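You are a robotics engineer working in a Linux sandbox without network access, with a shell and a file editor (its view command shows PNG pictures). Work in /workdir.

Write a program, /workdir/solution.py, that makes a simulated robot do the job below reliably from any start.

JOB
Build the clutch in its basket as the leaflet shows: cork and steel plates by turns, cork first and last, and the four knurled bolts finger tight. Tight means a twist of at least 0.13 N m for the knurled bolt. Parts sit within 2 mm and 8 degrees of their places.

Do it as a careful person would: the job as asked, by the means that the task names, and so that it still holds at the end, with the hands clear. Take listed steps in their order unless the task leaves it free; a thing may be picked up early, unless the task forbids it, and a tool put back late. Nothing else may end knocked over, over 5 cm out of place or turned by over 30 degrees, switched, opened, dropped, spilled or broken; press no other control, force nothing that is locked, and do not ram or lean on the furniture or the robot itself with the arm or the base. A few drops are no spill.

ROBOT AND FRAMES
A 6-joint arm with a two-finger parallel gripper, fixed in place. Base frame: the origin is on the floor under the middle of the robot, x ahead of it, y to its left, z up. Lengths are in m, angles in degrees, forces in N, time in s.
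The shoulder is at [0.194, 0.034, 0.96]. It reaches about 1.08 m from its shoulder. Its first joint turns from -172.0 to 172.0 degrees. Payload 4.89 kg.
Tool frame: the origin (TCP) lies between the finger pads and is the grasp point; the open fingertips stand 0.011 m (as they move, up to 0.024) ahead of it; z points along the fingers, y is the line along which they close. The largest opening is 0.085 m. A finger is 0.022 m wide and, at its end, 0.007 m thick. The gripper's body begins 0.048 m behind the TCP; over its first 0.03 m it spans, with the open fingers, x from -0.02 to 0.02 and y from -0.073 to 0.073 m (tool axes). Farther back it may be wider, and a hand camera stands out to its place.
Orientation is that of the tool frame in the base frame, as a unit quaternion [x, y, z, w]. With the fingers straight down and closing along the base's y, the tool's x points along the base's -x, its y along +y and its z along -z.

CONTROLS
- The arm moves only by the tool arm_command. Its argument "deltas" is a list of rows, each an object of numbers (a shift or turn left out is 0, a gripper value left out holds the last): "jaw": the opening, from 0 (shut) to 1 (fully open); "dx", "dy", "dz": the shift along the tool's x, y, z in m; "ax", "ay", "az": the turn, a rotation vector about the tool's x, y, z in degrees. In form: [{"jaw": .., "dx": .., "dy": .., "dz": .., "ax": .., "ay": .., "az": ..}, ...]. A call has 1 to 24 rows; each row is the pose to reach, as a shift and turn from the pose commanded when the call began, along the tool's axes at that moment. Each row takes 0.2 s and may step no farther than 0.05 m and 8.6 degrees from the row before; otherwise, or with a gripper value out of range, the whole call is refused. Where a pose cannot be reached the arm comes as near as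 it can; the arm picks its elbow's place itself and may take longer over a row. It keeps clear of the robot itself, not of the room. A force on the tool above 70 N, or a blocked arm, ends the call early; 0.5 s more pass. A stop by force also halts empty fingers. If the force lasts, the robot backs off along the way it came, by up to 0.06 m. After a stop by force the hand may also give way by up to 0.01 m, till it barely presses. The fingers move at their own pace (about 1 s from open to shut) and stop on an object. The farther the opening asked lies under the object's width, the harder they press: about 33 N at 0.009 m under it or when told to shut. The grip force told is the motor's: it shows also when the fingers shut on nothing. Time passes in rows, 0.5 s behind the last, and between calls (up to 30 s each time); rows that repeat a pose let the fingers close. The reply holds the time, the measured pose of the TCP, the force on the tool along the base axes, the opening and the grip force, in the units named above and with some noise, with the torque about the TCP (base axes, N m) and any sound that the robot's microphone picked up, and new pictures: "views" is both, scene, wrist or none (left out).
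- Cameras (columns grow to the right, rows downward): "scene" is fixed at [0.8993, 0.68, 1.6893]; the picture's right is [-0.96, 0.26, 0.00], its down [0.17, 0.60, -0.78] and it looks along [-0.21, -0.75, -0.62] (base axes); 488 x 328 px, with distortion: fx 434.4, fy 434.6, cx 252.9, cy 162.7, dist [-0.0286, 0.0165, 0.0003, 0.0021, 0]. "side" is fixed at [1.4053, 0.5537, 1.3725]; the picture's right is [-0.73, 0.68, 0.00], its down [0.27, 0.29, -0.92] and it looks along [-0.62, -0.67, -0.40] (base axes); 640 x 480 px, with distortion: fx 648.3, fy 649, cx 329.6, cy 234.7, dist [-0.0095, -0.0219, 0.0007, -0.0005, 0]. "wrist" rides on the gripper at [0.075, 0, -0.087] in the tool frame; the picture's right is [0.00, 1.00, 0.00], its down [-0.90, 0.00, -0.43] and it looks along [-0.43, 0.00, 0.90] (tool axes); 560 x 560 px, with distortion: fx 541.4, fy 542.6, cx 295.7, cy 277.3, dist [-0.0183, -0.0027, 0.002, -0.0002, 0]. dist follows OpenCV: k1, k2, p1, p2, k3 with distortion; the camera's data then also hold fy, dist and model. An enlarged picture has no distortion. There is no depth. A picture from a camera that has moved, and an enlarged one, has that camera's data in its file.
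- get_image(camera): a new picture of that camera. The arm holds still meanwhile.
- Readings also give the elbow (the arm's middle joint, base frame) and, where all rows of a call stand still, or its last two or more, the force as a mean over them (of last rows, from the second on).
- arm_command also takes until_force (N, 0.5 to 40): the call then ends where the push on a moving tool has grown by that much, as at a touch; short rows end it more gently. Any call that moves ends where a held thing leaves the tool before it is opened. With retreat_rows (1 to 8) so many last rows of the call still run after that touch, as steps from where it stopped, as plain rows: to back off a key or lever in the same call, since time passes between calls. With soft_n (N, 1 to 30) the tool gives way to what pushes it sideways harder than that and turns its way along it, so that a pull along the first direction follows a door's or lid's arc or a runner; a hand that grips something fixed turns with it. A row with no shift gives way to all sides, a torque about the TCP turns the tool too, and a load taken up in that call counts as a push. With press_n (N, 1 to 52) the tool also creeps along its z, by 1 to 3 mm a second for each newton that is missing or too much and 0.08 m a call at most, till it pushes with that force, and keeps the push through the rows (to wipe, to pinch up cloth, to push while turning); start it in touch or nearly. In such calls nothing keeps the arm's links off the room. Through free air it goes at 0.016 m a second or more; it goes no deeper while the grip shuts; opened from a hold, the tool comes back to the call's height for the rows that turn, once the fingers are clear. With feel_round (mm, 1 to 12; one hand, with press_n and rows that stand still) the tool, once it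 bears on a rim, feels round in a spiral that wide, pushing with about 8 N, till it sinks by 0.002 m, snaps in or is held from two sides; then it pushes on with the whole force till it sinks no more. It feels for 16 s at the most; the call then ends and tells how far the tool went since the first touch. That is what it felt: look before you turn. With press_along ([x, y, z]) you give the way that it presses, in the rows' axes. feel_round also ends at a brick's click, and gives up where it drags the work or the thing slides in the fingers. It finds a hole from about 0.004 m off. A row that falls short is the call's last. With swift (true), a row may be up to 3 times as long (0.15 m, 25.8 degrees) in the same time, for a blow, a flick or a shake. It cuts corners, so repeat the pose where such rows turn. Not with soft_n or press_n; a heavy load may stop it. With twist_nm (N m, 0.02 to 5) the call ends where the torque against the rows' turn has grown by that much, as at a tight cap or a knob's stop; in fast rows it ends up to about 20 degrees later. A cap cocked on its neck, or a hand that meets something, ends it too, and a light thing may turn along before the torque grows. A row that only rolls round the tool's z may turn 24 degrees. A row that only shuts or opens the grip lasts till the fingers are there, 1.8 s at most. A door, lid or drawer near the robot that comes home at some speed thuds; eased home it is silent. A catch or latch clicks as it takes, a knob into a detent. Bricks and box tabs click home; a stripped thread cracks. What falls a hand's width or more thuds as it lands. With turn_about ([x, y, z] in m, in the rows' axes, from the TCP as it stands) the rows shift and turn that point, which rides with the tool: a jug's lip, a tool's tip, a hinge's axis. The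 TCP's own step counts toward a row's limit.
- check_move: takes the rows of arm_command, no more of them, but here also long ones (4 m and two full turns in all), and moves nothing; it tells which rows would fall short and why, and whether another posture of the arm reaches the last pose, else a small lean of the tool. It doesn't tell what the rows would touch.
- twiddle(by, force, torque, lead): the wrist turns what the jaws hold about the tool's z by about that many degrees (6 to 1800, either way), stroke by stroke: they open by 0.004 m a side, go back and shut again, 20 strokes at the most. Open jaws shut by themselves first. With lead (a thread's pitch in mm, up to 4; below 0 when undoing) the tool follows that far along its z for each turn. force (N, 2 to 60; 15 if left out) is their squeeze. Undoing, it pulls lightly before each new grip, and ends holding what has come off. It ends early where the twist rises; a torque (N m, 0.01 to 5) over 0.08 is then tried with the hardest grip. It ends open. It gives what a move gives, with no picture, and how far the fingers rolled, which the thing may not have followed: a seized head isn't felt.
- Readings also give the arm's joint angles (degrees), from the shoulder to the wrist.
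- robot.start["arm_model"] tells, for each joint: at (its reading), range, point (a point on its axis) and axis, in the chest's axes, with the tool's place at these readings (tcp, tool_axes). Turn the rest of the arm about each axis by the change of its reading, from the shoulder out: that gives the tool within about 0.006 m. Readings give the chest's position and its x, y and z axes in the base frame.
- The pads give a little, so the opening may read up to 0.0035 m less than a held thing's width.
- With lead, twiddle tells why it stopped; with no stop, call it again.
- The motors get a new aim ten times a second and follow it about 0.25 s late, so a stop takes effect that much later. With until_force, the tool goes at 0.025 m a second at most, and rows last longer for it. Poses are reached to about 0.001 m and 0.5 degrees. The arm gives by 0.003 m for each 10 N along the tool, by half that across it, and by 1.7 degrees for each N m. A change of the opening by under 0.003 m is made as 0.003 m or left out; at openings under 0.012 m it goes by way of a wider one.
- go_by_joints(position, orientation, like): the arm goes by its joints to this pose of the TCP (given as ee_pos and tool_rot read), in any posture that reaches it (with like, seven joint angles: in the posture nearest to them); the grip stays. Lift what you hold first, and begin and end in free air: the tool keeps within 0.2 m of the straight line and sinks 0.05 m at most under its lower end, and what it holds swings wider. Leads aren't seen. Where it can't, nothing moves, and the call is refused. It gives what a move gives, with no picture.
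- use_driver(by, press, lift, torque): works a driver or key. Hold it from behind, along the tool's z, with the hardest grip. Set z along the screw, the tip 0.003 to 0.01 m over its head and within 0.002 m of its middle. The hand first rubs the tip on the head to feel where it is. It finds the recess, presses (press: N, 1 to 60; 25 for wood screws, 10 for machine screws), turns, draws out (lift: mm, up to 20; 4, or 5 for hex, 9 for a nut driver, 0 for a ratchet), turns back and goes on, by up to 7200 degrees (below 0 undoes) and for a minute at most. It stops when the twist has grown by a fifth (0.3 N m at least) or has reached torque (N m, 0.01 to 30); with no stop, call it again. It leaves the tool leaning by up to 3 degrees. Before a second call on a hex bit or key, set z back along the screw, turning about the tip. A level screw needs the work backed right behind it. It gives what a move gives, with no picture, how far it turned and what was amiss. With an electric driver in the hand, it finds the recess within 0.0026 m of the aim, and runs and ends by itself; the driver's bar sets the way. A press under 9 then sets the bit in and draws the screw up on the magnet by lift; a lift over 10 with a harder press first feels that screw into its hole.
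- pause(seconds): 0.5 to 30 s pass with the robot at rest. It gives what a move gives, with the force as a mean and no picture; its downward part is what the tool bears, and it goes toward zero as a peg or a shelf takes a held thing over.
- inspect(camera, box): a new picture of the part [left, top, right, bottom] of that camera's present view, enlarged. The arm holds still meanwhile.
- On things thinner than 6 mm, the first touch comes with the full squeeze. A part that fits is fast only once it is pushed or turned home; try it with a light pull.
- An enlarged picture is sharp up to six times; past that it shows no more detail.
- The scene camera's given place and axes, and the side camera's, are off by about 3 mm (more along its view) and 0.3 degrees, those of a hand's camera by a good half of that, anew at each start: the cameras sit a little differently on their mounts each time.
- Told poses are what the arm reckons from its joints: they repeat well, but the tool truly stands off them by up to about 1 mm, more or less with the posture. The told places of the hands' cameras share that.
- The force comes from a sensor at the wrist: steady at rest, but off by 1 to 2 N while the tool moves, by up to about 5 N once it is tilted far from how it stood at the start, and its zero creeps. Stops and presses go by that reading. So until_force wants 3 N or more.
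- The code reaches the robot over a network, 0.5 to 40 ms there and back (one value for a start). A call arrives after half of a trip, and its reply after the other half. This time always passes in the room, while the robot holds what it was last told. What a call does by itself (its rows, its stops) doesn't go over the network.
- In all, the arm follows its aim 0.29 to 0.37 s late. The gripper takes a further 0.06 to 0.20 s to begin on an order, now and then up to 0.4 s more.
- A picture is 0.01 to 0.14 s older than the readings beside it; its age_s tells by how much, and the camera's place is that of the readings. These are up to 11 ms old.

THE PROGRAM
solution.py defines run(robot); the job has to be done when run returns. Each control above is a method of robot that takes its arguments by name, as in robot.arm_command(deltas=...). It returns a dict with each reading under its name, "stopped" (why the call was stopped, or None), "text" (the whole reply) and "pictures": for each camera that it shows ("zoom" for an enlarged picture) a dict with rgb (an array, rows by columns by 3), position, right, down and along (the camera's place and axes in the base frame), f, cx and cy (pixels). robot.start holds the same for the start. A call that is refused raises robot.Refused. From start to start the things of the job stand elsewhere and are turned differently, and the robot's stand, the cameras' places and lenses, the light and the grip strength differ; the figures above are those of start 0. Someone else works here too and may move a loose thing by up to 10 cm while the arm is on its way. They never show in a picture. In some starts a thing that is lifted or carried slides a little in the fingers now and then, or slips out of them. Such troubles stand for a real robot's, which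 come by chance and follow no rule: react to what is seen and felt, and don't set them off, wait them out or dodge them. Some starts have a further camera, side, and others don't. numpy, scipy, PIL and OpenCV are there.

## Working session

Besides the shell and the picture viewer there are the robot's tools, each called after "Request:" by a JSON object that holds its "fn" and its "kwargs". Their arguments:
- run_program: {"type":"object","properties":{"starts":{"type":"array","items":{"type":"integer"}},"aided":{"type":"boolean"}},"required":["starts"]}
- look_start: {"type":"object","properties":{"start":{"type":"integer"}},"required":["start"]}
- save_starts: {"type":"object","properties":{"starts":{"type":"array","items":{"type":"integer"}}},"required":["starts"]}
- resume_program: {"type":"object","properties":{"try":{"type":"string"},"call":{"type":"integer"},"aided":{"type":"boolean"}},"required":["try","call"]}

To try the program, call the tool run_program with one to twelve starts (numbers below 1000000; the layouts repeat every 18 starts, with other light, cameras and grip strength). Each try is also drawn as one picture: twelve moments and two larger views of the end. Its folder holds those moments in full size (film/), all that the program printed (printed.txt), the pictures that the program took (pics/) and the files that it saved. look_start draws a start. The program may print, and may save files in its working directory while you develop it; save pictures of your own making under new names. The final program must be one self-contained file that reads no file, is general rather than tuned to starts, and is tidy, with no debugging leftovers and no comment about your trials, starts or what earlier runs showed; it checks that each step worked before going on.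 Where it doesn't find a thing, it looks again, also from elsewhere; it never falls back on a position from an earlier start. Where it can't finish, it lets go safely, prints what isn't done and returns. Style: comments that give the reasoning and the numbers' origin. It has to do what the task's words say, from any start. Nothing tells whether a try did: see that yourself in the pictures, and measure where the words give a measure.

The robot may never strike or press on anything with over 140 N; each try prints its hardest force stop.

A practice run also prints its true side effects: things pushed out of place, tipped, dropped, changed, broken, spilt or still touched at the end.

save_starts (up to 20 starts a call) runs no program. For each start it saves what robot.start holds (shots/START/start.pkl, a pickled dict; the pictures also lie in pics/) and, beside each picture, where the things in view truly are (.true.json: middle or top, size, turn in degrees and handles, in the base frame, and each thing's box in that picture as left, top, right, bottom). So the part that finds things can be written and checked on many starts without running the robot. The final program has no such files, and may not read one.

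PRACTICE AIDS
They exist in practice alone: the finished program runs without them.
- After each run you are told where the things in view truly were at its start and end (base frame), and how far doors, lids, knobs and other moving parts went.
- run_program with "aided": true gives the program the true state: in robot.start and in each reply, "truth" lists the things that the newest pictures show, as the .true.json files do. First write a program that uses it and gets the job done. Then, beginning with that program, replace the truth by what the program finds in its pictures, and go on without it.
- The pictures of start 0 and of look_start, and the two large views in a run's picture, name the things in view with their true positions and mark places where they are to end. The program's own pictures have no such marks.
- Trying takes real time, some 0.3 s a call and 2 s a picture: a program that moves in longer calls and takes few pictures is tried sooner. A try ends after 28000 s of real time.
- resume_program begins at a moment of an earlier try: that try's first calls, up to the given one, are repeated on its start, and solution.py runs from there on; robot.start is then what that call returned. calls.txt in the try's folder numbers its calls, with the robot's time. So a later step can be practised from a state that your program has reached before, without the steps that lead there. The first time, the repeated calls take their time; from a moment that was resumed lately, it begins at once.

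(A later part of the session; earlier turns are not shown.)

```bash
cd /workdir && wc -l src/*.py && cat src/f_job.py
```

```text
  335 src/a_geometry.py
  236 src/b_arm.py
  288 src/c_vision.py
  317 src/d_bench.py
  229 src/e_plan.py
  550 src/f_job.py
   12 src/z_run.py
 1967 total


# --------------------------------------------------------------------------------------------
# The job
# --------------------------------------------------------------------------------------------

ATTEMPTS = 8  # at each step
STROKE = 330.0  # the wrist's last joint turns 175 degrees to either side
# The twists (N m) asked for in turn, each with the turn allowed for it. The job wants 0.13;
# a weak grip slips on the head a little under 0.2, so lower ones follow the first.
TWISTS = ((0.22, 400), (0.17, 150), (0.17, 300), (0.15, 150), (0.15, 300))


class Mishap(Exception):
    """Something didn't go as planned; the step is taken up again after a new look."""


class Step:
    """A part and its seat in the frame of the thing that guides it (basket or hub).
    It begins to enter at `entry` over the seat and may be let go up to `drop` over it."""

    def __init__(self, shape, guide, seat, entry, drop):
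        self.shape, self.guide, self.seat, self.entry, self.drop = shape, guide, Pose(seat), entry, drop


def leaflet_steps():
    foot = BASKET_FLOOR + WASHER.height
    steps = [Step(WASHER, BASKET, BASKET_FLOOR * Z, 57 - BASKET_FLOOR, 4),
             Step(HUB, BASKET, foot * Z, BASKET_RIM - foot, 0)]
    height = FLANGE
    for shape in [CORK, STEEL] * 3 + [CORK]:
        # The fingers can't follow a plate into the basket; it slides the rest of the way.
        rim = BASKET_RIM - foot - height
        guide, seat = (BASKET, foot + height) if shape is CORK else (HUB, height)
        steps.append(Step(shape, guide, seat * Z, rim + 3, rim + 3.5))
        height += shape.height
    steps.append(Step(PRESSURE_PLATE, HUB, height * Z, POST_TOP - height, 0))
    steps.append(Step(BUTTON, HUB, (height + PRESSURE_PLATE.height - 10) * Z, 10, 6))
    steps += [Step(SPRING, HUB, post + (height + 4) * Z, POST_TOP - height - 4, 5) for post in POSTS]
    # The bolts go in crosswise, so that the plate is drawn down evenly.
    steps += [Step(BOLT, HUB, POSTS[i] + (POST_TOP - LEAD_IN) * Z, LEAD_IN + 2, 3) for i in (0, 2, 1, 3)]
    return steps


def layings(shape):
    """The ways to lay a part down as (tilt, height of its fall), the best first. A bolt can't
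    stand on its tip. Tilted by 110 degrees, a part that stood on its head rolls on its side."""
    if shape in LARGE:
        return (0, 1), (0, 4), (0, 12)
    lying = (90, 1), (90, 4), (110, 2), (90, 8), (55, 1), (30, 1)
    return lying if shape is BOLT else ((0, 1), *lying)


class Job:
    def __init__(self, robot):
        self.robot, self.arm = robot, Arm(robot)
        self.steps = leaflet_steps()  # those still to do
        self.groups = {}  # basket and hub, each as one thing with what it carries
        self.built = {BASKET: [], HUB: []}  # what they carry, in their own frames
        self.furniture, self.loose, self.bare = [], [], []
        self.load, self.load_width = None, 0  # the part in the hand, in the tool frame

    # ---- what is where ----

    @property
    def basket(self):
        return self.groups[BASKET].pose

    @property
    def clutch(self):
        return list(self.groups.values())

    @property
    def home(self):
        """Over the basket, and higher than the leaflet, the tallest thing on the bench."""
        return Pose(self.basket.p + Z * (LEAFLET.height + 35), tool_axes(self.basket.yaw))

    def room(self, without=None, thinned=1):
        things = self.clutch + self.furniture + [t for t in self.loose if t is not without]
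        return Room(self.arm.kinematics, self.basket.p[2], things, thinned)

    def seat(self, step):
        return self.groups[step.guide].pose @ step.seat

    def others(self, part):
        return self.clutch + [thing for thing in self.loose if thing is not part]

    def resting_places(self, shape, tilt, lift):
        """Poses for laying a part down on the two best spots of bare bench: roomy, near the
        basket, and with reach to spare for a leaning hand. A tilted part has its upper end
        rather toward the robot, from where it is easy to take."""
        kinematics = self.arm.kinematics
        taken = cKDTree(np.concatenate([t.skin[:, :2] for t in self.clutch + self.furniture + self.loose]))
        spots = [(min(clear, taken.query(spot[:2])[0]) - shape.radius, spot) for spot, clear in self.bare]
        spots = [(level_distance(spot, self.basket.p) / 15 - min(clear, 60), spot) for clear, spot in spots if clear > 6]
        chosen, places = [], []
        for _, spot in sorted(spots, key=first):
            home = bearing(kinematics.base - spot)
            if len(chosen) < 2 and all(level_distance(spot, other) > 100 for other in chosen) and all(
                    kinematics.allows(Pose(spot + 80 * heading(a), tool_axes(home))) for a in range(0, 360, 90)):
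                chosen.append(spot)
                for aside in range(-90, 91, 45):
                    R = turn(heading(home + 90 + aside), tilt) @ turn(Z, aside)
                    places += spins(shape, resting(shape, R, spot + lift * Z))
        return places

    # ---- moving ----

    def go(self, target, opening=None):
        """To a pose, over whatever is in the way."""
        arm, room = self.arm, self.room(thinned=4)
        boxes = hand_boxes(arm.opening) if opening is None else \
            np.concatenate([hand_boxes(arm.opening), hand_boxes(opening)])
        if self.load:
            skin = self.load.skin
            boxes = np.concatenate([boxes, [[skin.min(0), skin.max(0)]]])
        corners = room.way(arm.aim, target, boxes, self.home)
        if corners is None:
            raise Mishap("no clear way")
        if not arm.move(*corners, opening=opening):
            raise Mishap(f"a move ended early ({arm.reply['stopped']})")

    def overhead(self, point, height):
        """A tool pose that looks down on a point as steeply as the arm's reach allows."""
        side = bearing(self.arm.kinematics.base - point)
        for lean in range(25, -30, -10):
            tool = view_pose(point, height / np.cos(np.radians(STRAIGHT_DOWN - lean)), side, lean)
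            if self.arm.kinematics.allows(tool):
                return tool
        return None

    # ---- looking ----

    def basket_guesses(self):
        """Places to look for the basket: first where the fixed cameras show most red (its base
        plate), then all round the robot. A bench is about 750 mm high."""
        for name, picture in self.robot.start["pictures"].items():
            if name != "wrist":
                view = View(picture)
                red = cv2.GaussianBlur(np.float32(view.labels == RED), (0, 0), view.f / 40)
                yield view.on_plane(np.array(np.unravel_index(red.argmax(), red.shape)[::-1]), 750)
        base = self.arm.kinematics.base
        for aside, far in itertools.product((0, 22, -22, 44, -44, 66, -66), (550, 780)):
            yield (base + far * heading(bearing(self.arm.aim.p - base) + aside)) * [1, 1, 0] + 750 * Z

    def spot_basket(self, guess):
        """The basket's rough pose from one look at a guess, or a second at the red it shows."""
        for _ in range(2):
            tool = self.overhead(guess, 430)
            if tool is None or not self.arm.move(tool, opening=OPEN):
                return None
            guess, basket = basket_in(self.arm.look(), guess, self.arm.kinematics.base)
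            if basket:
                return basket
        return None

    def find_basket(self):
        """Finds the basket, and with it the bench's height and the camera's place on the hand."""
        arm = self.arm
        for basket in filter(None, map(self.spot_basket, self.basket_guesses())):
            views, middle = [], basket(40 * Z)
            for side, lean in (0, 25), (-100, 25), (-100, 0), (0, -15), (0, 0), (100, 0), (100, 25):
                tool = view_pose(middle, 210, basket.yaw + side, lean)
                if arm.kinematics.allows(tool) and arm.move(tool):
                    views.append(arm.look(middle, 95))
            for _ in range(2):
                for view in views:
                    view.camera = view.told
                basket, mount = calibrate(views, basket)
            note("basket", basket.p.round(1), round(basket.yaw, 1), mount.p.round(2), turn_vector(mount.R).round(2), support(views, BASKET, basket))  #D
            if support(views, BASKET, basket) > 0.4:
                arm.mount, self.groups[BASKET] = mount, Thing(BASKET, basket)
                return
        raise Mishap("the basket is nowhere to be seen")

    def survey(self, shift):
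        """Looks over the whole bench from high up; the pictures overlap by about half."""
        arm, views = self.arm, []
        self.go(self.home)
        for x, y in [(100, y) for y in (110, 330, 550)] + [(-100, y) for y in range(550, -551, -220)] \
                + [(100, y) for y in (-550, -330, -110)]:
            tool = self.overhead(self.basket(shift + [x, y, 0]), 460)
            if tool is not None and arm.move(tool, opening=OPEN):
                views.append(arm.look())
        arm.cast = np.median([view.own_cast() for view in views], 0)
        for view in views:
            view.cast = arm.cast
        wanted = collections.Counter(step.shape for step in self.steps)
        self.furniture, self.loose, self.bare = find_things(
            views, self.basket, arm.kinematics.base, self.clutch, wanted)
        note("survey", len(views), "furniture", len(self.furniture), "missing", {s.name: n for s, n in (wanted - collections.Counter(t.shape for t in self.loose)).items()})  #D
        keep("survey", views, self.furniture + self.loose)  #D

    def missing(self):
        """The shapes of which fewer are known to lie about than are still needed."""
        return collections.Counter(step.shape for step in self.steps) \
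            - collections.Counter(thing.shape for thing in self.loose if thing.sure > 1.05)

    def search_clutch(self, shape):
        """Looks for a part that fell on the clutch, where the survey doesn't look."""
        views = self.close_views(self.basket(50 * Z), 75 + 1.5 * shape.radius)
        like, pose = find_fallen(views, shape, self.basket, self.clutch + self.furniture)
        note("  fallen", shape.name, round(like, 2), self.basket.local(pose(shape.middle)).round(1), "tilt", round(angle_between(pose.axis, Z)))  #D
        keep("fallen", views, [Thing(shape, pose)])  #D
        if like > 0.45:
            self.loose = [thing for thing in self.loose
                          if thing.shape is not shape or level_distance(thing.centre, pose(shape.middle)) > shape.radius]
            self.loose.append(Thing(shape, pose, np.inf))

    def close_views(self, point, radius):
        views = []
        for tool in plan_views(self.room(thinned=4), self.arm.aim, point, 235):
            self.go(tool, OPEN)
            views.append(self.arm.look(point, radius))
        if not views:
            raise Mishap("no place to look from")
        return views

    def study(self, part):
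        """Looks at a loose part from close by and measures it and its neighbours."""
        radius = part.shape.radius + 45
        views = self.close_views(part.centre, radius)
        for thing in sorted(self.loose, key=lambda thing: (LARGE + SMALL).index(thing.shape)):
            if thing is part or level_distance(thing.centre, part.centre) < radius + thing.shape.radius / 2:
                others = self.others(thing)
                fits = [refine(views, thing.shape, thing.pose, (4, 4, 6, 4), others)]
                if thing.shape in SMALL or likeness(views, thing.shape, fits[0], others) < 0.55:
                    spot = np.append(thing.centre[:2], self.basket.p[2])
                    _, pose = identify(views, thing.shape, spot, others)
                    fits.append(refine(views, thing.shape, pose, (2, 2, 6, 4), others, (1.2, 0.7, 0.5)))
                like, pose = max(((likeness(views, thing.shape, pose, others), pose) for pose in fits), key=first)
                note("  study" if thing is part else "   beside", thing.shape.name, round(like, 2), pose(thing.shape.middle).round(1), (pose(thing.shape.middle) - thing.centre).round(1), "tilt", round(angle_between(pose.axis, Z), 1))  #D
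                if like > LIKELY:
                    thing.pose = levelled(thing.shape, pose)
                    if thing is part:
                        part.sure = like
                elif thing is part:
                    keep("lost", views, [part])  #D
                    self.loose.remove(part)
                    raise Mishap(f"the {part.shape.name} isn't where it was")
        keep("study", views, [part])  #D

    def measure_clutch(self, views, others=()):
        """Basket and hub as the arm finds them in its present posture. The hub has play on
        the shaft: a few tenths of a millimetre and nearly three degrees."""
        basket, hub = self.groups[BASKET], self.groups.get(HUB)
        pose = refine(views, basket.shape, basket.pose, (0.7, 0.3, 0.02, 0.2),
                      [*others, hub] if hub else others, (1.5, 0.8, 0.5))
        if hub:
            hub.pose = refine(views, hub.shape, pose @ basket.pose.inverse() @ hub.pose,
                              (0.3, 0.02, 0.02, 1.5), [*others, basket], (2, 1.2, 0.7, 0.5))
        basket.pose = pose

    def measure_load(self, view):
        """The part's pose between the fingers, where it may have slid or tipped."""
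        shape, tool = self.load.shape, self.arm.pose
        pose = tool @ self.load.pose
        play = (0.15, 0.15, 0.3, 0.3) if shape in SMALL else (1.5, 1.0, 3, 3)
        fits = [refine([view], shape, pose, play, (), (0.7, 0.4) if shape in SMALL else (2, 1.2, 0.7, 0.4))]
        unmoved = likeness([view], shape, fits[0], ())
        if unmoved < 0.5:
            tips = tool(Z * fingertip(self.arm.opening))
            guesses = [pose.turned(turn(tool.R[:, 1], a), tips) for a in range(-32, 33, 4)]
            shifts = np.array([tool.R @ [x, 0, z] for x in range(-10, 11) for z in range(-4, 9)])
            fits += [refine([view], shape, guess, (1.5, 1.5, 4, 4), (), (2, 1.2, 0.7, 0.4))
                     for guess in best_guesses([view], shape, guesses, shifts, 0.8)]
        like, pose = max(((likeness([view], shape, pose, ()), pose) for pose in fits), key=first)
        note("  unmoved", round(unmoved, 2), "best", round(like, 2)) if len(fits) > 1 else 0  #D
        if like < unmoved + 0.15:
            like, pose = unmoved, fits[0]
        change = self.load.pose.inverse() @ tool.inverse() @ pose  #D
        note("  load", round(like, 2), "moved", (tool.local(pose(shape.middle)) - self.load.centre).round(2), (tool.R.T @ pose.R @ turn_vector(change.R)).round(1))  #D
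        if like < LIKELY:
            keep("load", [view], [Thing(shape, pose)])  #D
            raise Mishap(f"the {shape.name} doesn't show in the hand")
        self.load.pose = tool.inverse() @ pose

    def in_seat(self, step):
        """Looks whether the step's part sits in its seat; gives its pose there, or None."""
        shape = step.shape
        views = self.close_views(self.seat(step)(shape.middle), 72)
        self.measure_clutch(views, [Thing(shape, self.seat(step))])
        seat = self.seat(step)
        if shape is BOLT:
            seat, = best_guesses(views, BOLT, [seat], np.outer(np.arange(-THREAD, 0.1, 0.5), Z), 0.6, self.clutch, 1)
        pose = refine(views, shape, seat, (1, 2, 2, 2), self.clutch)
        like, off = likeness(views, shape, pose, self.clutch), seat.inverse() @ pose
        # The plates' rims lie over each other, so only the colour tells which kind is on top.
        if shape in (CORK, STEEL) and (colour_share(views, shape, pose, self.clutch, [BROWN]) > 0.25) != (shape is CORK):
            like = 0
        note("  seat", round(like, 2), (self.seat(step).inverse() @ pose).p.round(2), turn_vector(off.R).round(1))  #D
        keep("seat", views, [Thing(shape, pose)])  #D
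        if like < 0.45 or abs(off.p).max() > 2 or angle_between(pose.axis, Z) > (6 if shape in SMALL else 2):
            return None
        return upright(pose.p, pose.yaw)

    # ---- handling ----

    def take(self, part, grasp, spread):
        """Grips a part and lifts it off."""
        arm, shape = self.arm, part.shape
        tool = part.pose @ grasp.tool
        # The fingers come down as steeply as they can while passing the part on both sides.
        closing = tool.R[:, 1]
        up = unit(Z - closing * closing[2])
        rise = part.skin[:, 2].max() - lowest(tool, finger_boxes(grasp.width)) + 4
        self.go(tool + up * (rise + 10), grasp.width + 2 * spread)

        # A last look shows whether the part is still there, and takes out the arm's own error.
        view = arm.look(part.centre, shape.radius + 15)
        others = self.others(part)
        pose = levelled(shape, refine([view], shape, part.pose, (2, 0.2, 0.3, 2), others, (2.5, 1.5, 0.8, 0.5)))
        like = likeness([view], shape, pose, others)
        note("  hover", round(like, 2), (pose(shape.middle) - part.centre).round(2), "lean", round(angle_between(tool.axis, -Z)), "spread", spread)  #D
        keep("hover", [view], [Thing(shape, pose)])  #D
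        if like < max(0.2, 0.45 * part.sure):
            raise Mishap(f"the {shape.name} has been moved")
        part.pose = pose
        arm.correct(pose @ grasp.tool + up * rise, Z * fingertip(grasp.width), 1.5)
        short = arm.feel(-up * rise)
        if arm.reply["stopped"]:
            if short > 1.5:
                note("  blocked", short)  #D
                arm.shift(up * rise)
                raise Mishap(f"the fingers met something over the {shape.name}")
            arm.send([arm.aim + 2.5 * up, arm.aim + 0.4 * up, arm.aim + 0.4 * up])
        arm.grip(0)
        note("  gripped", round(arm.opening, 1), "of", grasp.width, "short", round(short, 2), arm.reply["contact_force"], arm.reply["grasp_force"])  #D
        if not -4.5 < arm.opening - grasp.width < 2.5:
            arm.grip(max(arm.opening, grasp.width) + 2 * spread)
            arm.shift(up * (rise + 10))
            raise Mishap(f"the fingers missed the {shape.name}")
        self.loose.remove(part)
        held = arm.pose.inverse() @ pose
        if shape in SMALL and abs(held.axis[1]) < 0.5:
            # The pads have drawn its cylinder into their middle plane.
            middle = held(Z * grasp.tool(Z * (fingertip(grasp.width) - 4))[2])
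            held = held.turned(swing(held.axis, held.axis * [1, 0, 1]), middle) + -Y * middle[1]
        if shape is SPRING and held.axis[2] > 0:
            held = flipped(shape, held)  # of its two like ends, the one toward the hand is the top
        self.load, self.load_width = Thing(shape, held), grasp.width
        arm.shift(Z * (20 if shape in SMALL else 12))
        self.check_grip()

    def holding(self):
        """Whether there is a part in the hand; without it the fingers close much farther."""
        if self.load and self.arm.opening < max(self.load_width - 6, self.load_width / 2):
            self.load = None
        return self.load is not None

    def check_grip(self):
        if not self.holding():
            raise Mishap("a part slipped out of the fingers")

    def let_go(self, rise):
        arm = self.arm
        arm.grip(arm.opening + 2 * RELEASE + 1.5)  # the pads spring back by 1.5 mm
        self.load = None
        arm.shift(Z * rise)

    def set_down(self):
        """Lays the part in the hand on the bare bench, as gently as its hold allows."""
        arm, load = self.arm, self.load
        for tilt, lift in layings(load.shape):
            _, place = plan_release(self.room(), arm.aim, load.pose.inverse(), arm.opening,
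                                    self.resting_places(load.shape, tilt, lift))
            if place:
                break
        else:
            raise Mishap(f"no place to lay the {load.shape.name} down")
        self.go(place @ load.pose.inverse() + 15 * Z)
        self.check_grip()
        short = arm.feel(-(15 + lift + 1) * Z, 3)
        note("  set down", load.shape.name, tilt, lift, place.p.round(), "short", round(short, 1))  #D
        self.loose.append(Thing(load.shape, arm.pose @ load.pose, np.inf))
        self.let_go(25)

    def move_aside(self, part):
        """Lays a part elsewhere: off another one, or so that it can be taken properly."""
        room = self.room(part)
        for choice in list(grasps(part)), list(rough_grasps(part)):
            for tilt, lift in layings(part.shape):
                plan = plan_grasp(room, part, choice, self.resting_places(part.shape, tilt, lift))
                if plan:
                    self.take(part, *plan)
                    return self.set_down()
        raise Mishap(f"no way to take the {part.shape.name}")

    def topmost(self, part):
        """The part itself if nothing lies on it, else the top one of the heap."""
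        for _ in self.loose:
            part = next((thing for thing in self.loose if lies_on(thing, part)), part)
        return part

    def fetch(self, step, attempt):
        """Takes a part for the step, in a hold by which it can be put in."""
        for _ in range(4):
            # What has fallen on the clutch comes first, whatever it is.
            parts = [thing for thing in self.loose if thing.centre[2] > self.basket.p[2] + BASKET_FLOOR
                     and level_distance(thing.centre, self.basket.p) < BASE_SIDE / 2 + thing.shape.radius]
            parts = parts or sorted((thing for thing in self.loose if thing.shape is step.shape),
                                    key=lambda thing: (self.topmost(thing) is not thing, -thing.sure))
            if not parts:
                raise Mishap(f"no {step.shape.name} found")
            part = parts[attempt // 2 % len(parts)]  # one that gives trouble twice is left for later
            self.study(part)
            top = self.topmost(part)
            if top is not part:
                self.study(top)
            elif part.shape is step.shape:
                places = spins(step.shape, self.seat(step) + step.drop * Z)
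                plan = plan_grasp(self.room(part), part, grasps(part), places)
                if plan:
                    return self.take(part, *plan)
            self.move_aside(top)
        raise Mishap(f"the {step.shape.name} can't be taken properly")

    def insert(self, step):
        """Brings the part in the hand to its seat and lets go."""
        arm, load, shape = self.arm, self.load, step.shape
        _, place = plan_release(self.room(), arm.aim, load.pose.inverse(), arm.opening,
                                spins(shape, self.seat(step) + step.drop * Z))
        if place is None:
            raise Mishap(f"the {shape.name} can't be put in as it is held")
        spin = upright(0 * Z, place.yaw - self.seat(step).yaw)

        def tool_at(height):
            return (self.seat(step) + height * Z) @ spin @ load.pose.inverse()

        def aim_by_picture():
            """Measures part and seat in one picture; tells whether they are in line."""
            self.check_grip()
            view = arm.look((arm.pose @ load.pose)(Z * (4 if shape in SMALL else 0)), shape.radius + 24)
            self.measure_load(view)
            held = Thing(shape, arm.pose @ load.pose)
            self.measure_clutch([view], [held])
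            keep("aim", [view], [held, *self.clutch])  #D
            off = (self.seat(step) @ spin).inverse() @ held.pose
            note("  aim", off.p.round(2), turn_vector(off.R).round(1))  #D
            return level_distance(off.p, 0 * Z) < 1.2 and np.linalg.norm(turn_vector(off.R)) < 1.6

        clear = max(step.entry, max(thing.skin[:, 2].max() for thing in self.clutch) - self.seat(step).p[2]) + 14
        self.go(tool_at(clear))
        aim_by_picture()
        # The pads fix a part's place across the fingers; where it may be wrong is along them.
        for aside in (0, 0, 1.5, -1.5, 3, -3):
            for height in step.entry + np.array([6, 9, 6, 9]):
                arm.correct(tool_at(height), load.pose.p, 1.2)
                if aim_by_picture():
                    break
            room, boxes = self.room(), hand_boxes(arm.opening)
            end = next((h for h in np.arange(-2, step.drop, 0.5) if room.gap(tool_at(h), boxes, 1) > 0.45), step.drop)
            arm.correct(tool_at(step.entry + 2) + aside * unit(np.cross(arm.pose.R[:, 1], Z)), load.pose.p, 3)
            if end < step.entry + 1.5:
                end += arm.feel(Z * (end - step.entry - 2))
            note("  end", round(end, 1), "drop", step.drop, bool(arm.reply["stopped"]), arm.reply["contact_force"])  #D
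            self.check_grip()
            if end < step.drop + 1.5:
                return self.let_go(clear - end)
            arm.shift(Z * (step.entry + 4 - end))
        arm.shift(Z * (clear - step.entry - 4))
        raise Mishap(f"the {shape.name} doesn't go in")

    def screw(self, step, bolt):
        """Runs a bolt that stands in its post down and tightens it; gives its new pose."""
        arm, width = self.arm, HEAD
        # The tips stay 4.5 mm over the head's foot, where they clear the neighbouring heads.
        tools = [Pose(bolt(Z * (SHANK + 4.5 + fingertip(width))), tool_axes(a)) for a in range(0, 360, 2)]
        tool = min(tools, key=lambda tool: abs(arm.kinematics.joints(tool)[5] + STROKE / 2))
        self.go(tool + 20 * Z, width + 6)
        seen = refine([arm.look(bolt(BOLT.middle), 35)], BOLT, bolt, (1, 0.2, 0.1, 0.1), self.clutch)
        arm.correct(tool + (seen.p - bolt.p) + 10 * Z, Z * fingertip(width), 0.7)
        if arm.feel(-10 * Z) > 1.5:
            raise Mishap("the fingers met something over the bolt")
        # Long strokes with a light grip till half a turn is left; the twiddle does the rest.
        turns = min(THREAD, THREAD + bolt.p[2] - self.seat(step).p[2]) / PITCH
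        for _ in range(round(turns * 360 / STROKE - 0.5)):
            if not (arm.roll(STROKE, width - 4, PITCH * STROKE / 360) and arm.roll(-STROKE, width + 6)):
                arm.grip(width + 6)
                raise Mishap(f"a turn of the bolt ended early ({arm.reply['stopped']})")
        for twist, angle in TWISTS:
            arm.adopt(self.robot.twiddle(by=angle, force=60, torque=twist, lead=PITCH))
            note("  twiddle", twist, arm.reply["fingers rolled"], arm.reply["strokes"], arm.reply["stopped"])  #D
            tight = "torque asked for" in (arm.reply["stopped"] or "")
            if tight:
                break
        arm.shift(25 * Z)
        bolt = self.in_seat(step)
        if not tight or bolt is None or bolt.p[2] > self.seat(step).p[2] - THREAD + 1.5:
            raise Mishap("the bolt isn't down and tight")
        print(f"bolt tight: the twist reached {twist} N m")
        return bolt

    # ---- the steps ----

    def take_stock(self, step, attempt):
        """After a mishap: frees the hand and looks at everything anew, from other places than
        before. Gives the part's pose if it turns out to be in its seat."""
        if self.holding():
            self.set_down()
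        pose = self.in_seat(step)
        if pose is None:
            self.survey(50 * heading(137 * attempt))
            for shape in self.missing():
                self.search_clutch(shape)
        return pose

    def attempt(self, step, number):
        pose = self.take_stock(step, number) if number else None
        if pose is None:
            self.fetch(step, number)
            self.insert(step)
            pose = self.in_seat(step)
        if pose is None:
            raise Mishap(f"the {step.shape.name} isn't in its seat")
        if step.shape is BOLT:
            pose = self.screw(step, pose)
        if step.shape is HUB:
            self.groups[HUB] = Thing(HUB, pose)
        else:
            group, built = self.groups[step.guide], self.built[step.guide]
            built.append(Thing(step.shape, group.pose.inverse() @ pose))
            group.shape = step.guide.carrying(built, (PRESSURE_PLATE, BOLT))

    def do(self, step):
        for number in range(ATTEMPTS):
            try:
                return self.attempt(step, number)
            except (Mishap, self.robot.Refused) as mishap:
                note("MISHAP", mishap, "k", _N["keep"])  #D
                print(f"{step.shape.name}: {mishap}")
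                checkpoint(self, number + 1)  #D
        raise Mishap(f"gave up on a {step.shape.name}")

    def build(self):
        self.find_basket()
        self.survey(0 * Z)
        while self.steps:
            self.do(self.steps[0])
            self.steps.pop(0)

    def finish(self):
        """Leaves the hand empty and well over the bench."""
        if self.holding():
            try:
                self.set_down()
            except Mishap:
                self.arm.feel(Z * (self.basket.p[2] - self.arm.aim.p[2]), 3)
                self.let_go(25)
        self.go(self.home)
```

```bash
cd /workdir && cat src/e_plan.py
```

```text
# --------------------------------------------------------------------------------------------
# Planning grasps and ways
# --------------------------------------------------------------------------------------------

# Behind the fingers: the gripper's body as the task gives it, its thicker back, and the camera.
HAND = np.array([[(-20, -73, -78), (20, 73, -48)], [(-40, -45, -190), (40, 45, -70)],
                 [(58, -17, -118), (99, 17, -78)]])
HOUSING = 70.0  # a ball of this radius holds a wrist motor
RELEASE = 2.0  # each finger backs off by this much to let go


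def hand_boxes(opening, spread=0.0):
    return np.concatenate([finger_boxes(opening, spread), HAND])


def lowest(tool, boxes):
    """The height of the lowest corner of boxes that ride on the tool."""
    return tool.p[2] + (boxes * tool.R[2]).min(1).sum(1).min()


class Room:
    """What the hand has to keep clear of: the bench's top, and points all over the things."""

    def __init__(self, kinematics, floor, things, thinned=1):
        self.kinematics, self.floor = kinematics, floor
        self.points = cKDTree(np.concatenate([thing.skin[::thinned] for thing in things]))

    def gap(self, tool, boxes, enough, spare=4):
        """How far boxes on the tool, and the wrist, stay from everything, up to `enough`.
        A pose out of reach has no gap."""
        if not self.kinematics.allows(tool, spare):
            return 0.0
        wrist = self.points.query(self.kinematics.housings(tool), distance_upper_bound=2 * HOUSING)[0]
        gap = min(enough, lowest(tool, boxes) - self.floor, wrist.min() - HOUSING)
        for low, high in boxes:
            if gap <= 0:
                return 0.0
            near = self.points.query_ball_point(tool((low + high) / 2), np.linalg.norm(high - low) / 2 + gap,
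                                                return_sorted=False)
            if near:
                p = tool.local(self.points.data[near])
                gap = min(gap, np.linalg.norm(np.maximum(low - p, p - high).clip(0), axis=1).min())
        return gap

    def arch(self, start, end, boxes, aside=0 * Z):
        """The corners of the lowest way up, across and down that keeps 12 mm clear, or None.
        Carried low, a part that slips doesn't fall far. After its first 50 mm, the rise may
        slant `aside`."""
        for height in self.floor + np.geomspace(20, 420, 22):
            a, b = (pose + Z * max(0, height - pose.p[2]) for pose in (start, end))
            across = [start + Z * min(a.p[2] - start.p[2], 50), a + aside, b] if aside.any() else [a, b]
            poses = itertools.chain(across, *(self.kinematics.path(*pair, 20) for pair in itertools.pairwise(across)))
            if all(self.gap(pose, boxes, 12, 2.5) >= 12 for pose in poses):
                corners = [start, *across, end]
                return [pose for pose, after in itertools.pairwise(corners) if (pose.p != after.p).any()
                        or (pose.R != after.R).any()] + [end]
        return None

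    def way(self, start, end, boxes, home):
        """The corners of a clear way, or None. At the edge of its reach the arm can't go
        straight up or straight across; then the way leads through `home`."""
        def to_home(pose):
            asides = [far * heading(a) for far in (0, 70, 160) for a in range(0, 360, 45 if far else 360)]
            return next(filter(None, (self.arch(pose, home, boxes, aside) for aside in asides)), None)

        corners = self.arch(start, end, boxes)
        if corners is None:
            out, back = to_home(start), to_home(end)
            corners = out and back and out + back[-2::-1]
        return corners and corners[1:]


class Grasp:
    """A tool pose in a part's frame, with the part's width there and a cost: 0 is a deep,
    straight hold, and about 10 stands for as much risk as 30 degrees of lean."""

    def __init__(self, point, closing, pointing, depth, width, cost=0.0):
        R = np.array([np.cross(closing, pointing), closing, pointing]).T
        self.tool = Pose(point + pointing * (depth - fingertip(width)), R)
        self.width, self.cost = width, cost


# Where the large parts are held: radius and height of the spot, its bearings, the width there,
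# and how far the tips go past it. The plates are wider than the hand opens, so they are pinched
# across their wall at a tab or tooth; the hub is held across two posts, the pressure plate by
# its boss with the fingers between the holes.
HOLDS = {WASHER: (0, 1, range(0, 180, 10), 35.6, (3, 2, 1.2, 0.4)),
         HUB: (0, 40, (45, 135), 61.8, (7,)),
         CORK: (49.65, 1.5, range(0, 360, 45), 18.5, (3.5, 2.3, 0.9)),
         STEEL: (45.35, 1, range(0, 360, 45), 14.1, (3, 1.8, 0.4)),
         PRESSURE_PLATE: (0, 10, (0, 90), 22.7, (4.5,))}
# The small parts are held by a cylinder: its lower and upper end, and its width. The thin ones
# serve for taking a part out of a tight spot.
BARRELS = {BUTTON: [(STEM, 18.5, 17.0), (1, STEM, 9.2)],
           SPRING: [(0, 24, 16.1)],
           BOLT: [(16.7, 26.3, HEAD), (1.2, SHANK, 5.9)]}


def grasps(part):
    """The ways to hold a part as it lies."""
    shape, up = part.shape, part.pose.R[2]
    if shape in HOLDS:
        radius, height, bearings, width, depths = HOLDS[shape]
        for a, sign, depth, slant in itertools.product(bearings, (1, -1), depths, (0, -10, 10, -20, 20)):
            # At a slant it is a corner of the 22 mm wide finger that goes deepest.
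            left = depth - 11 * abs(np.sin(np.radians(slant)))
            if left > 0.3:
                yield Grasp(radius * heading(a) + height * Z, sign * heading(a),
                            turn(heading(a), slant) @ -Z * np.sign(up[2]), left, width, 4 * (depths[0] - left))
        return
    for foot, top, width in BARRELS[shape]:
        line = np.linspace(foot, top, 41)[:, None] * Z
        middle = line.mean(0)
        for a, slant in itertools.product(bearing(up) + np.arange(0, 360, 15), range(-180, 180, 9)):
            closing = heading(a)
            pointing = turn(closing, slant) @ -Z
            if abs(closing @ up) > 0.55 or angle_between(pointing, -up) > 58:
                continue
            axes = np.array([pointing, np.cross(closing, pointing)]).T
            deep, wide = ((line - middle) @ axes).T
            wider = (shape.skin[shape.skin @ closing > width / 2 + 0.5] - middle) @ axes
            for depth, aside in itertools.product((7, 5.5, 4, 2.5, 1, -0.5, -2, -4), (0, -2.5, 2.5, -5, 5, -8, 8)):
                # The pads touch the cylinder along a line; the more of it, the firmer the hold.
                held = (top - foot) * np.mean((deep < depth - 0.5) & (abs(wide - aside) < 10))
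                if held > 3 and not ((wider[:, 0] < depth + 1) & (abs(wider[:, 1] - aside) < 12)).any():
                    cost = 2 * max(0, 9 - held) + 0.2 * abs(aside) + 15 * abs(closing @ up) + 8 * (len(wider) > 0)
                    yield Grasp(middle + aside * axes[:, 1], closing, pointing, depth, width, cost)


def rough_grasps(part):
    """The ways to pick up a small part that lies hemmed in: across it in any direction. It may
    turn as the fingers shut, so these serve only for laying it elsewhere."""
    shape, up = part.shape, part.pose.R[2]
    if shape in LARGE:
        return
    heavy = Z * np.mean(BARRELS[shape][0][:2])
    level = unit(np.cross(up, unit(np.cross(Z, up)) if abs(up[2]) < 0.9 else X))
    for a, slant, aside in itertools.product(range(0, 360, 10), range(-30, 31, 15), range(-6, 7, 3)):
        closing = turn(up, a) @ level
        pointing = turn(closing, slant) @ -up
        sideways = np.cross(closing, pointing)
        across = (shape.skin[abs((shape.skin - heavy) @ sideways - aside) < 11] - heavy) @ closing
        point = heavy + aside * sideways + closing * (across.min() + across.max()) / 2
        for depth in 6, 3:
            width = np.ptp(across)
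            yield Grasp(point, closing, pointing, depth, width, 10 - depth + abs(aside) + width / 2)


def lean_cost(up):
    """Leaning costs more and more, and the camera had better be on the upper side.
    `up` is the upright direction in the tool's axes, or several of them."""
    return (np.degrees(np.arccos(np.clip(-up[..., 2], -1, 1))) / 10) ** 2 + 6 * np.maximum(0, -up[..., 0])


def tightness(gap):
    """The cost of coming close: poses are right to about half a millimetre."""
    return np.inf if gap < 0.3 else 6 / gap - 2


def flipped(shape, pose):
    return pose.turned(turn(pose.R[:, 0], 180), pose(shape.middle))


def spins(shape, pose):
    """The poses that are the same for a part as the given one."""
    ends = [pose, flipped(shape, pose)] if shape is SPRING else [pose]
    return [end @ upright(0 * Z, a) for end in ends for a in range(0, 360, shape.period or 15)]


def plan_release(room, start, hold, width, places):
    """Of the places for a part that is held so, the one that is best to reach and to let go
    at, coming from the tool pose `start`; gives cost and place."""
    kinematics, boxes = room.kinematics, hand_boxes(width, RELEASE)
    roll, options = kinematics.joints(start)[5], []
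    for place in places:
        tool = place @ hold
        if tool.axis[2] < -0.45 and kinematics.allows(tool) and kinematics.allows(tool + 80 * Z):
            options.append((lean_cost(tool.R[2]) + abs(kinematics.joints(tool)[5] - roll) / 90, place))
    best = np.inf, None
    for cost, place in sorted(options, key=first):
        if cost < best[0]:
            best = min(best, (cost + tightness(room.gap(place @ hold, boxes, 3)), place), key=first)
    return best


def plan_grasp(room, part, choice, places):
    """The best grasp of a choice by which a part can be taken from where it is to one of the
    places, with the fingers' spread for taking it; or None."""
    if not places:
        return None
    ups, options = np.array([place.R[2] for place in places]), []
    for grasp in choice:
        arrival = lean_cost(ups @ grasp.tool.R).min()
        options.append((grasp.cost + lean_cost(part.pose.R[2] @ grasp.tool.R) + arrival, arrival, grasp))
    best_cost, best = 90, None
    for least, arrival, grasp in sorted(options, key=first):
        if least >= best_cost - 1:
            break
        tool = part.pose @ grasp.tool
        if not room.kinematics.allows(tool + 70 * Z):
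            continue
        tight, spread = min((tightness(room.gap(tool, hand_boxes(grasp.width, spread), 3)) + extra, spread)
                            for spread, extra in ((4.5, 0), (2, 3)))
        if least + tight < best_cost - 1:
            cost = least + tight - arrival + plan_release(room, tool, grasp.tool, grasp.width, places)[0]
            if cost < best_cost:
                best_cost, best = cost, (grasp, spread)
    note("   grasp cost", round(best_cost, 1), "of", len(options))  #D
    return best


def plan_views(room, start, point, distance):
    """Two tool poses for looking at a point: steeply from above, yet about 35 degrees apart,
    so that they tell its height."""
    kinematics, boxes, options = room.kinematics, hand_boxes(OPEN), []
    for side, lean in itertools.product(range(0, 360, 30), (43, 25, 7, -11, -29)):
        tool = view_pose(point, distance, side, lean)
        if room.gap(tool, boxes, 15, 6) >= 15:
            options.append((tool, kinematics.joints(tool)[5], abs(lean - STRAIGHT_DOWN)))
    roll = kinematics.joints(start)[5]

    def cost(pair):
        (a, roll_a, slant_a), (b, roll_b, slant_b) = pair
        apart = angle_between(a.R @ CAMERA_AXIS, b.R @ CAMERA_AXIS)
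        return ((slant_a ** 2 + slant_b ** 2) / 40 + 3 * max(0, 35 - apart)
                + (abs(roll_a - roll) + abs(roll_b - roll_a)) / 15)
    return [tool for tool, _, _ in min(itertools.permutations(options, 2), key=cost, default=options)]
```

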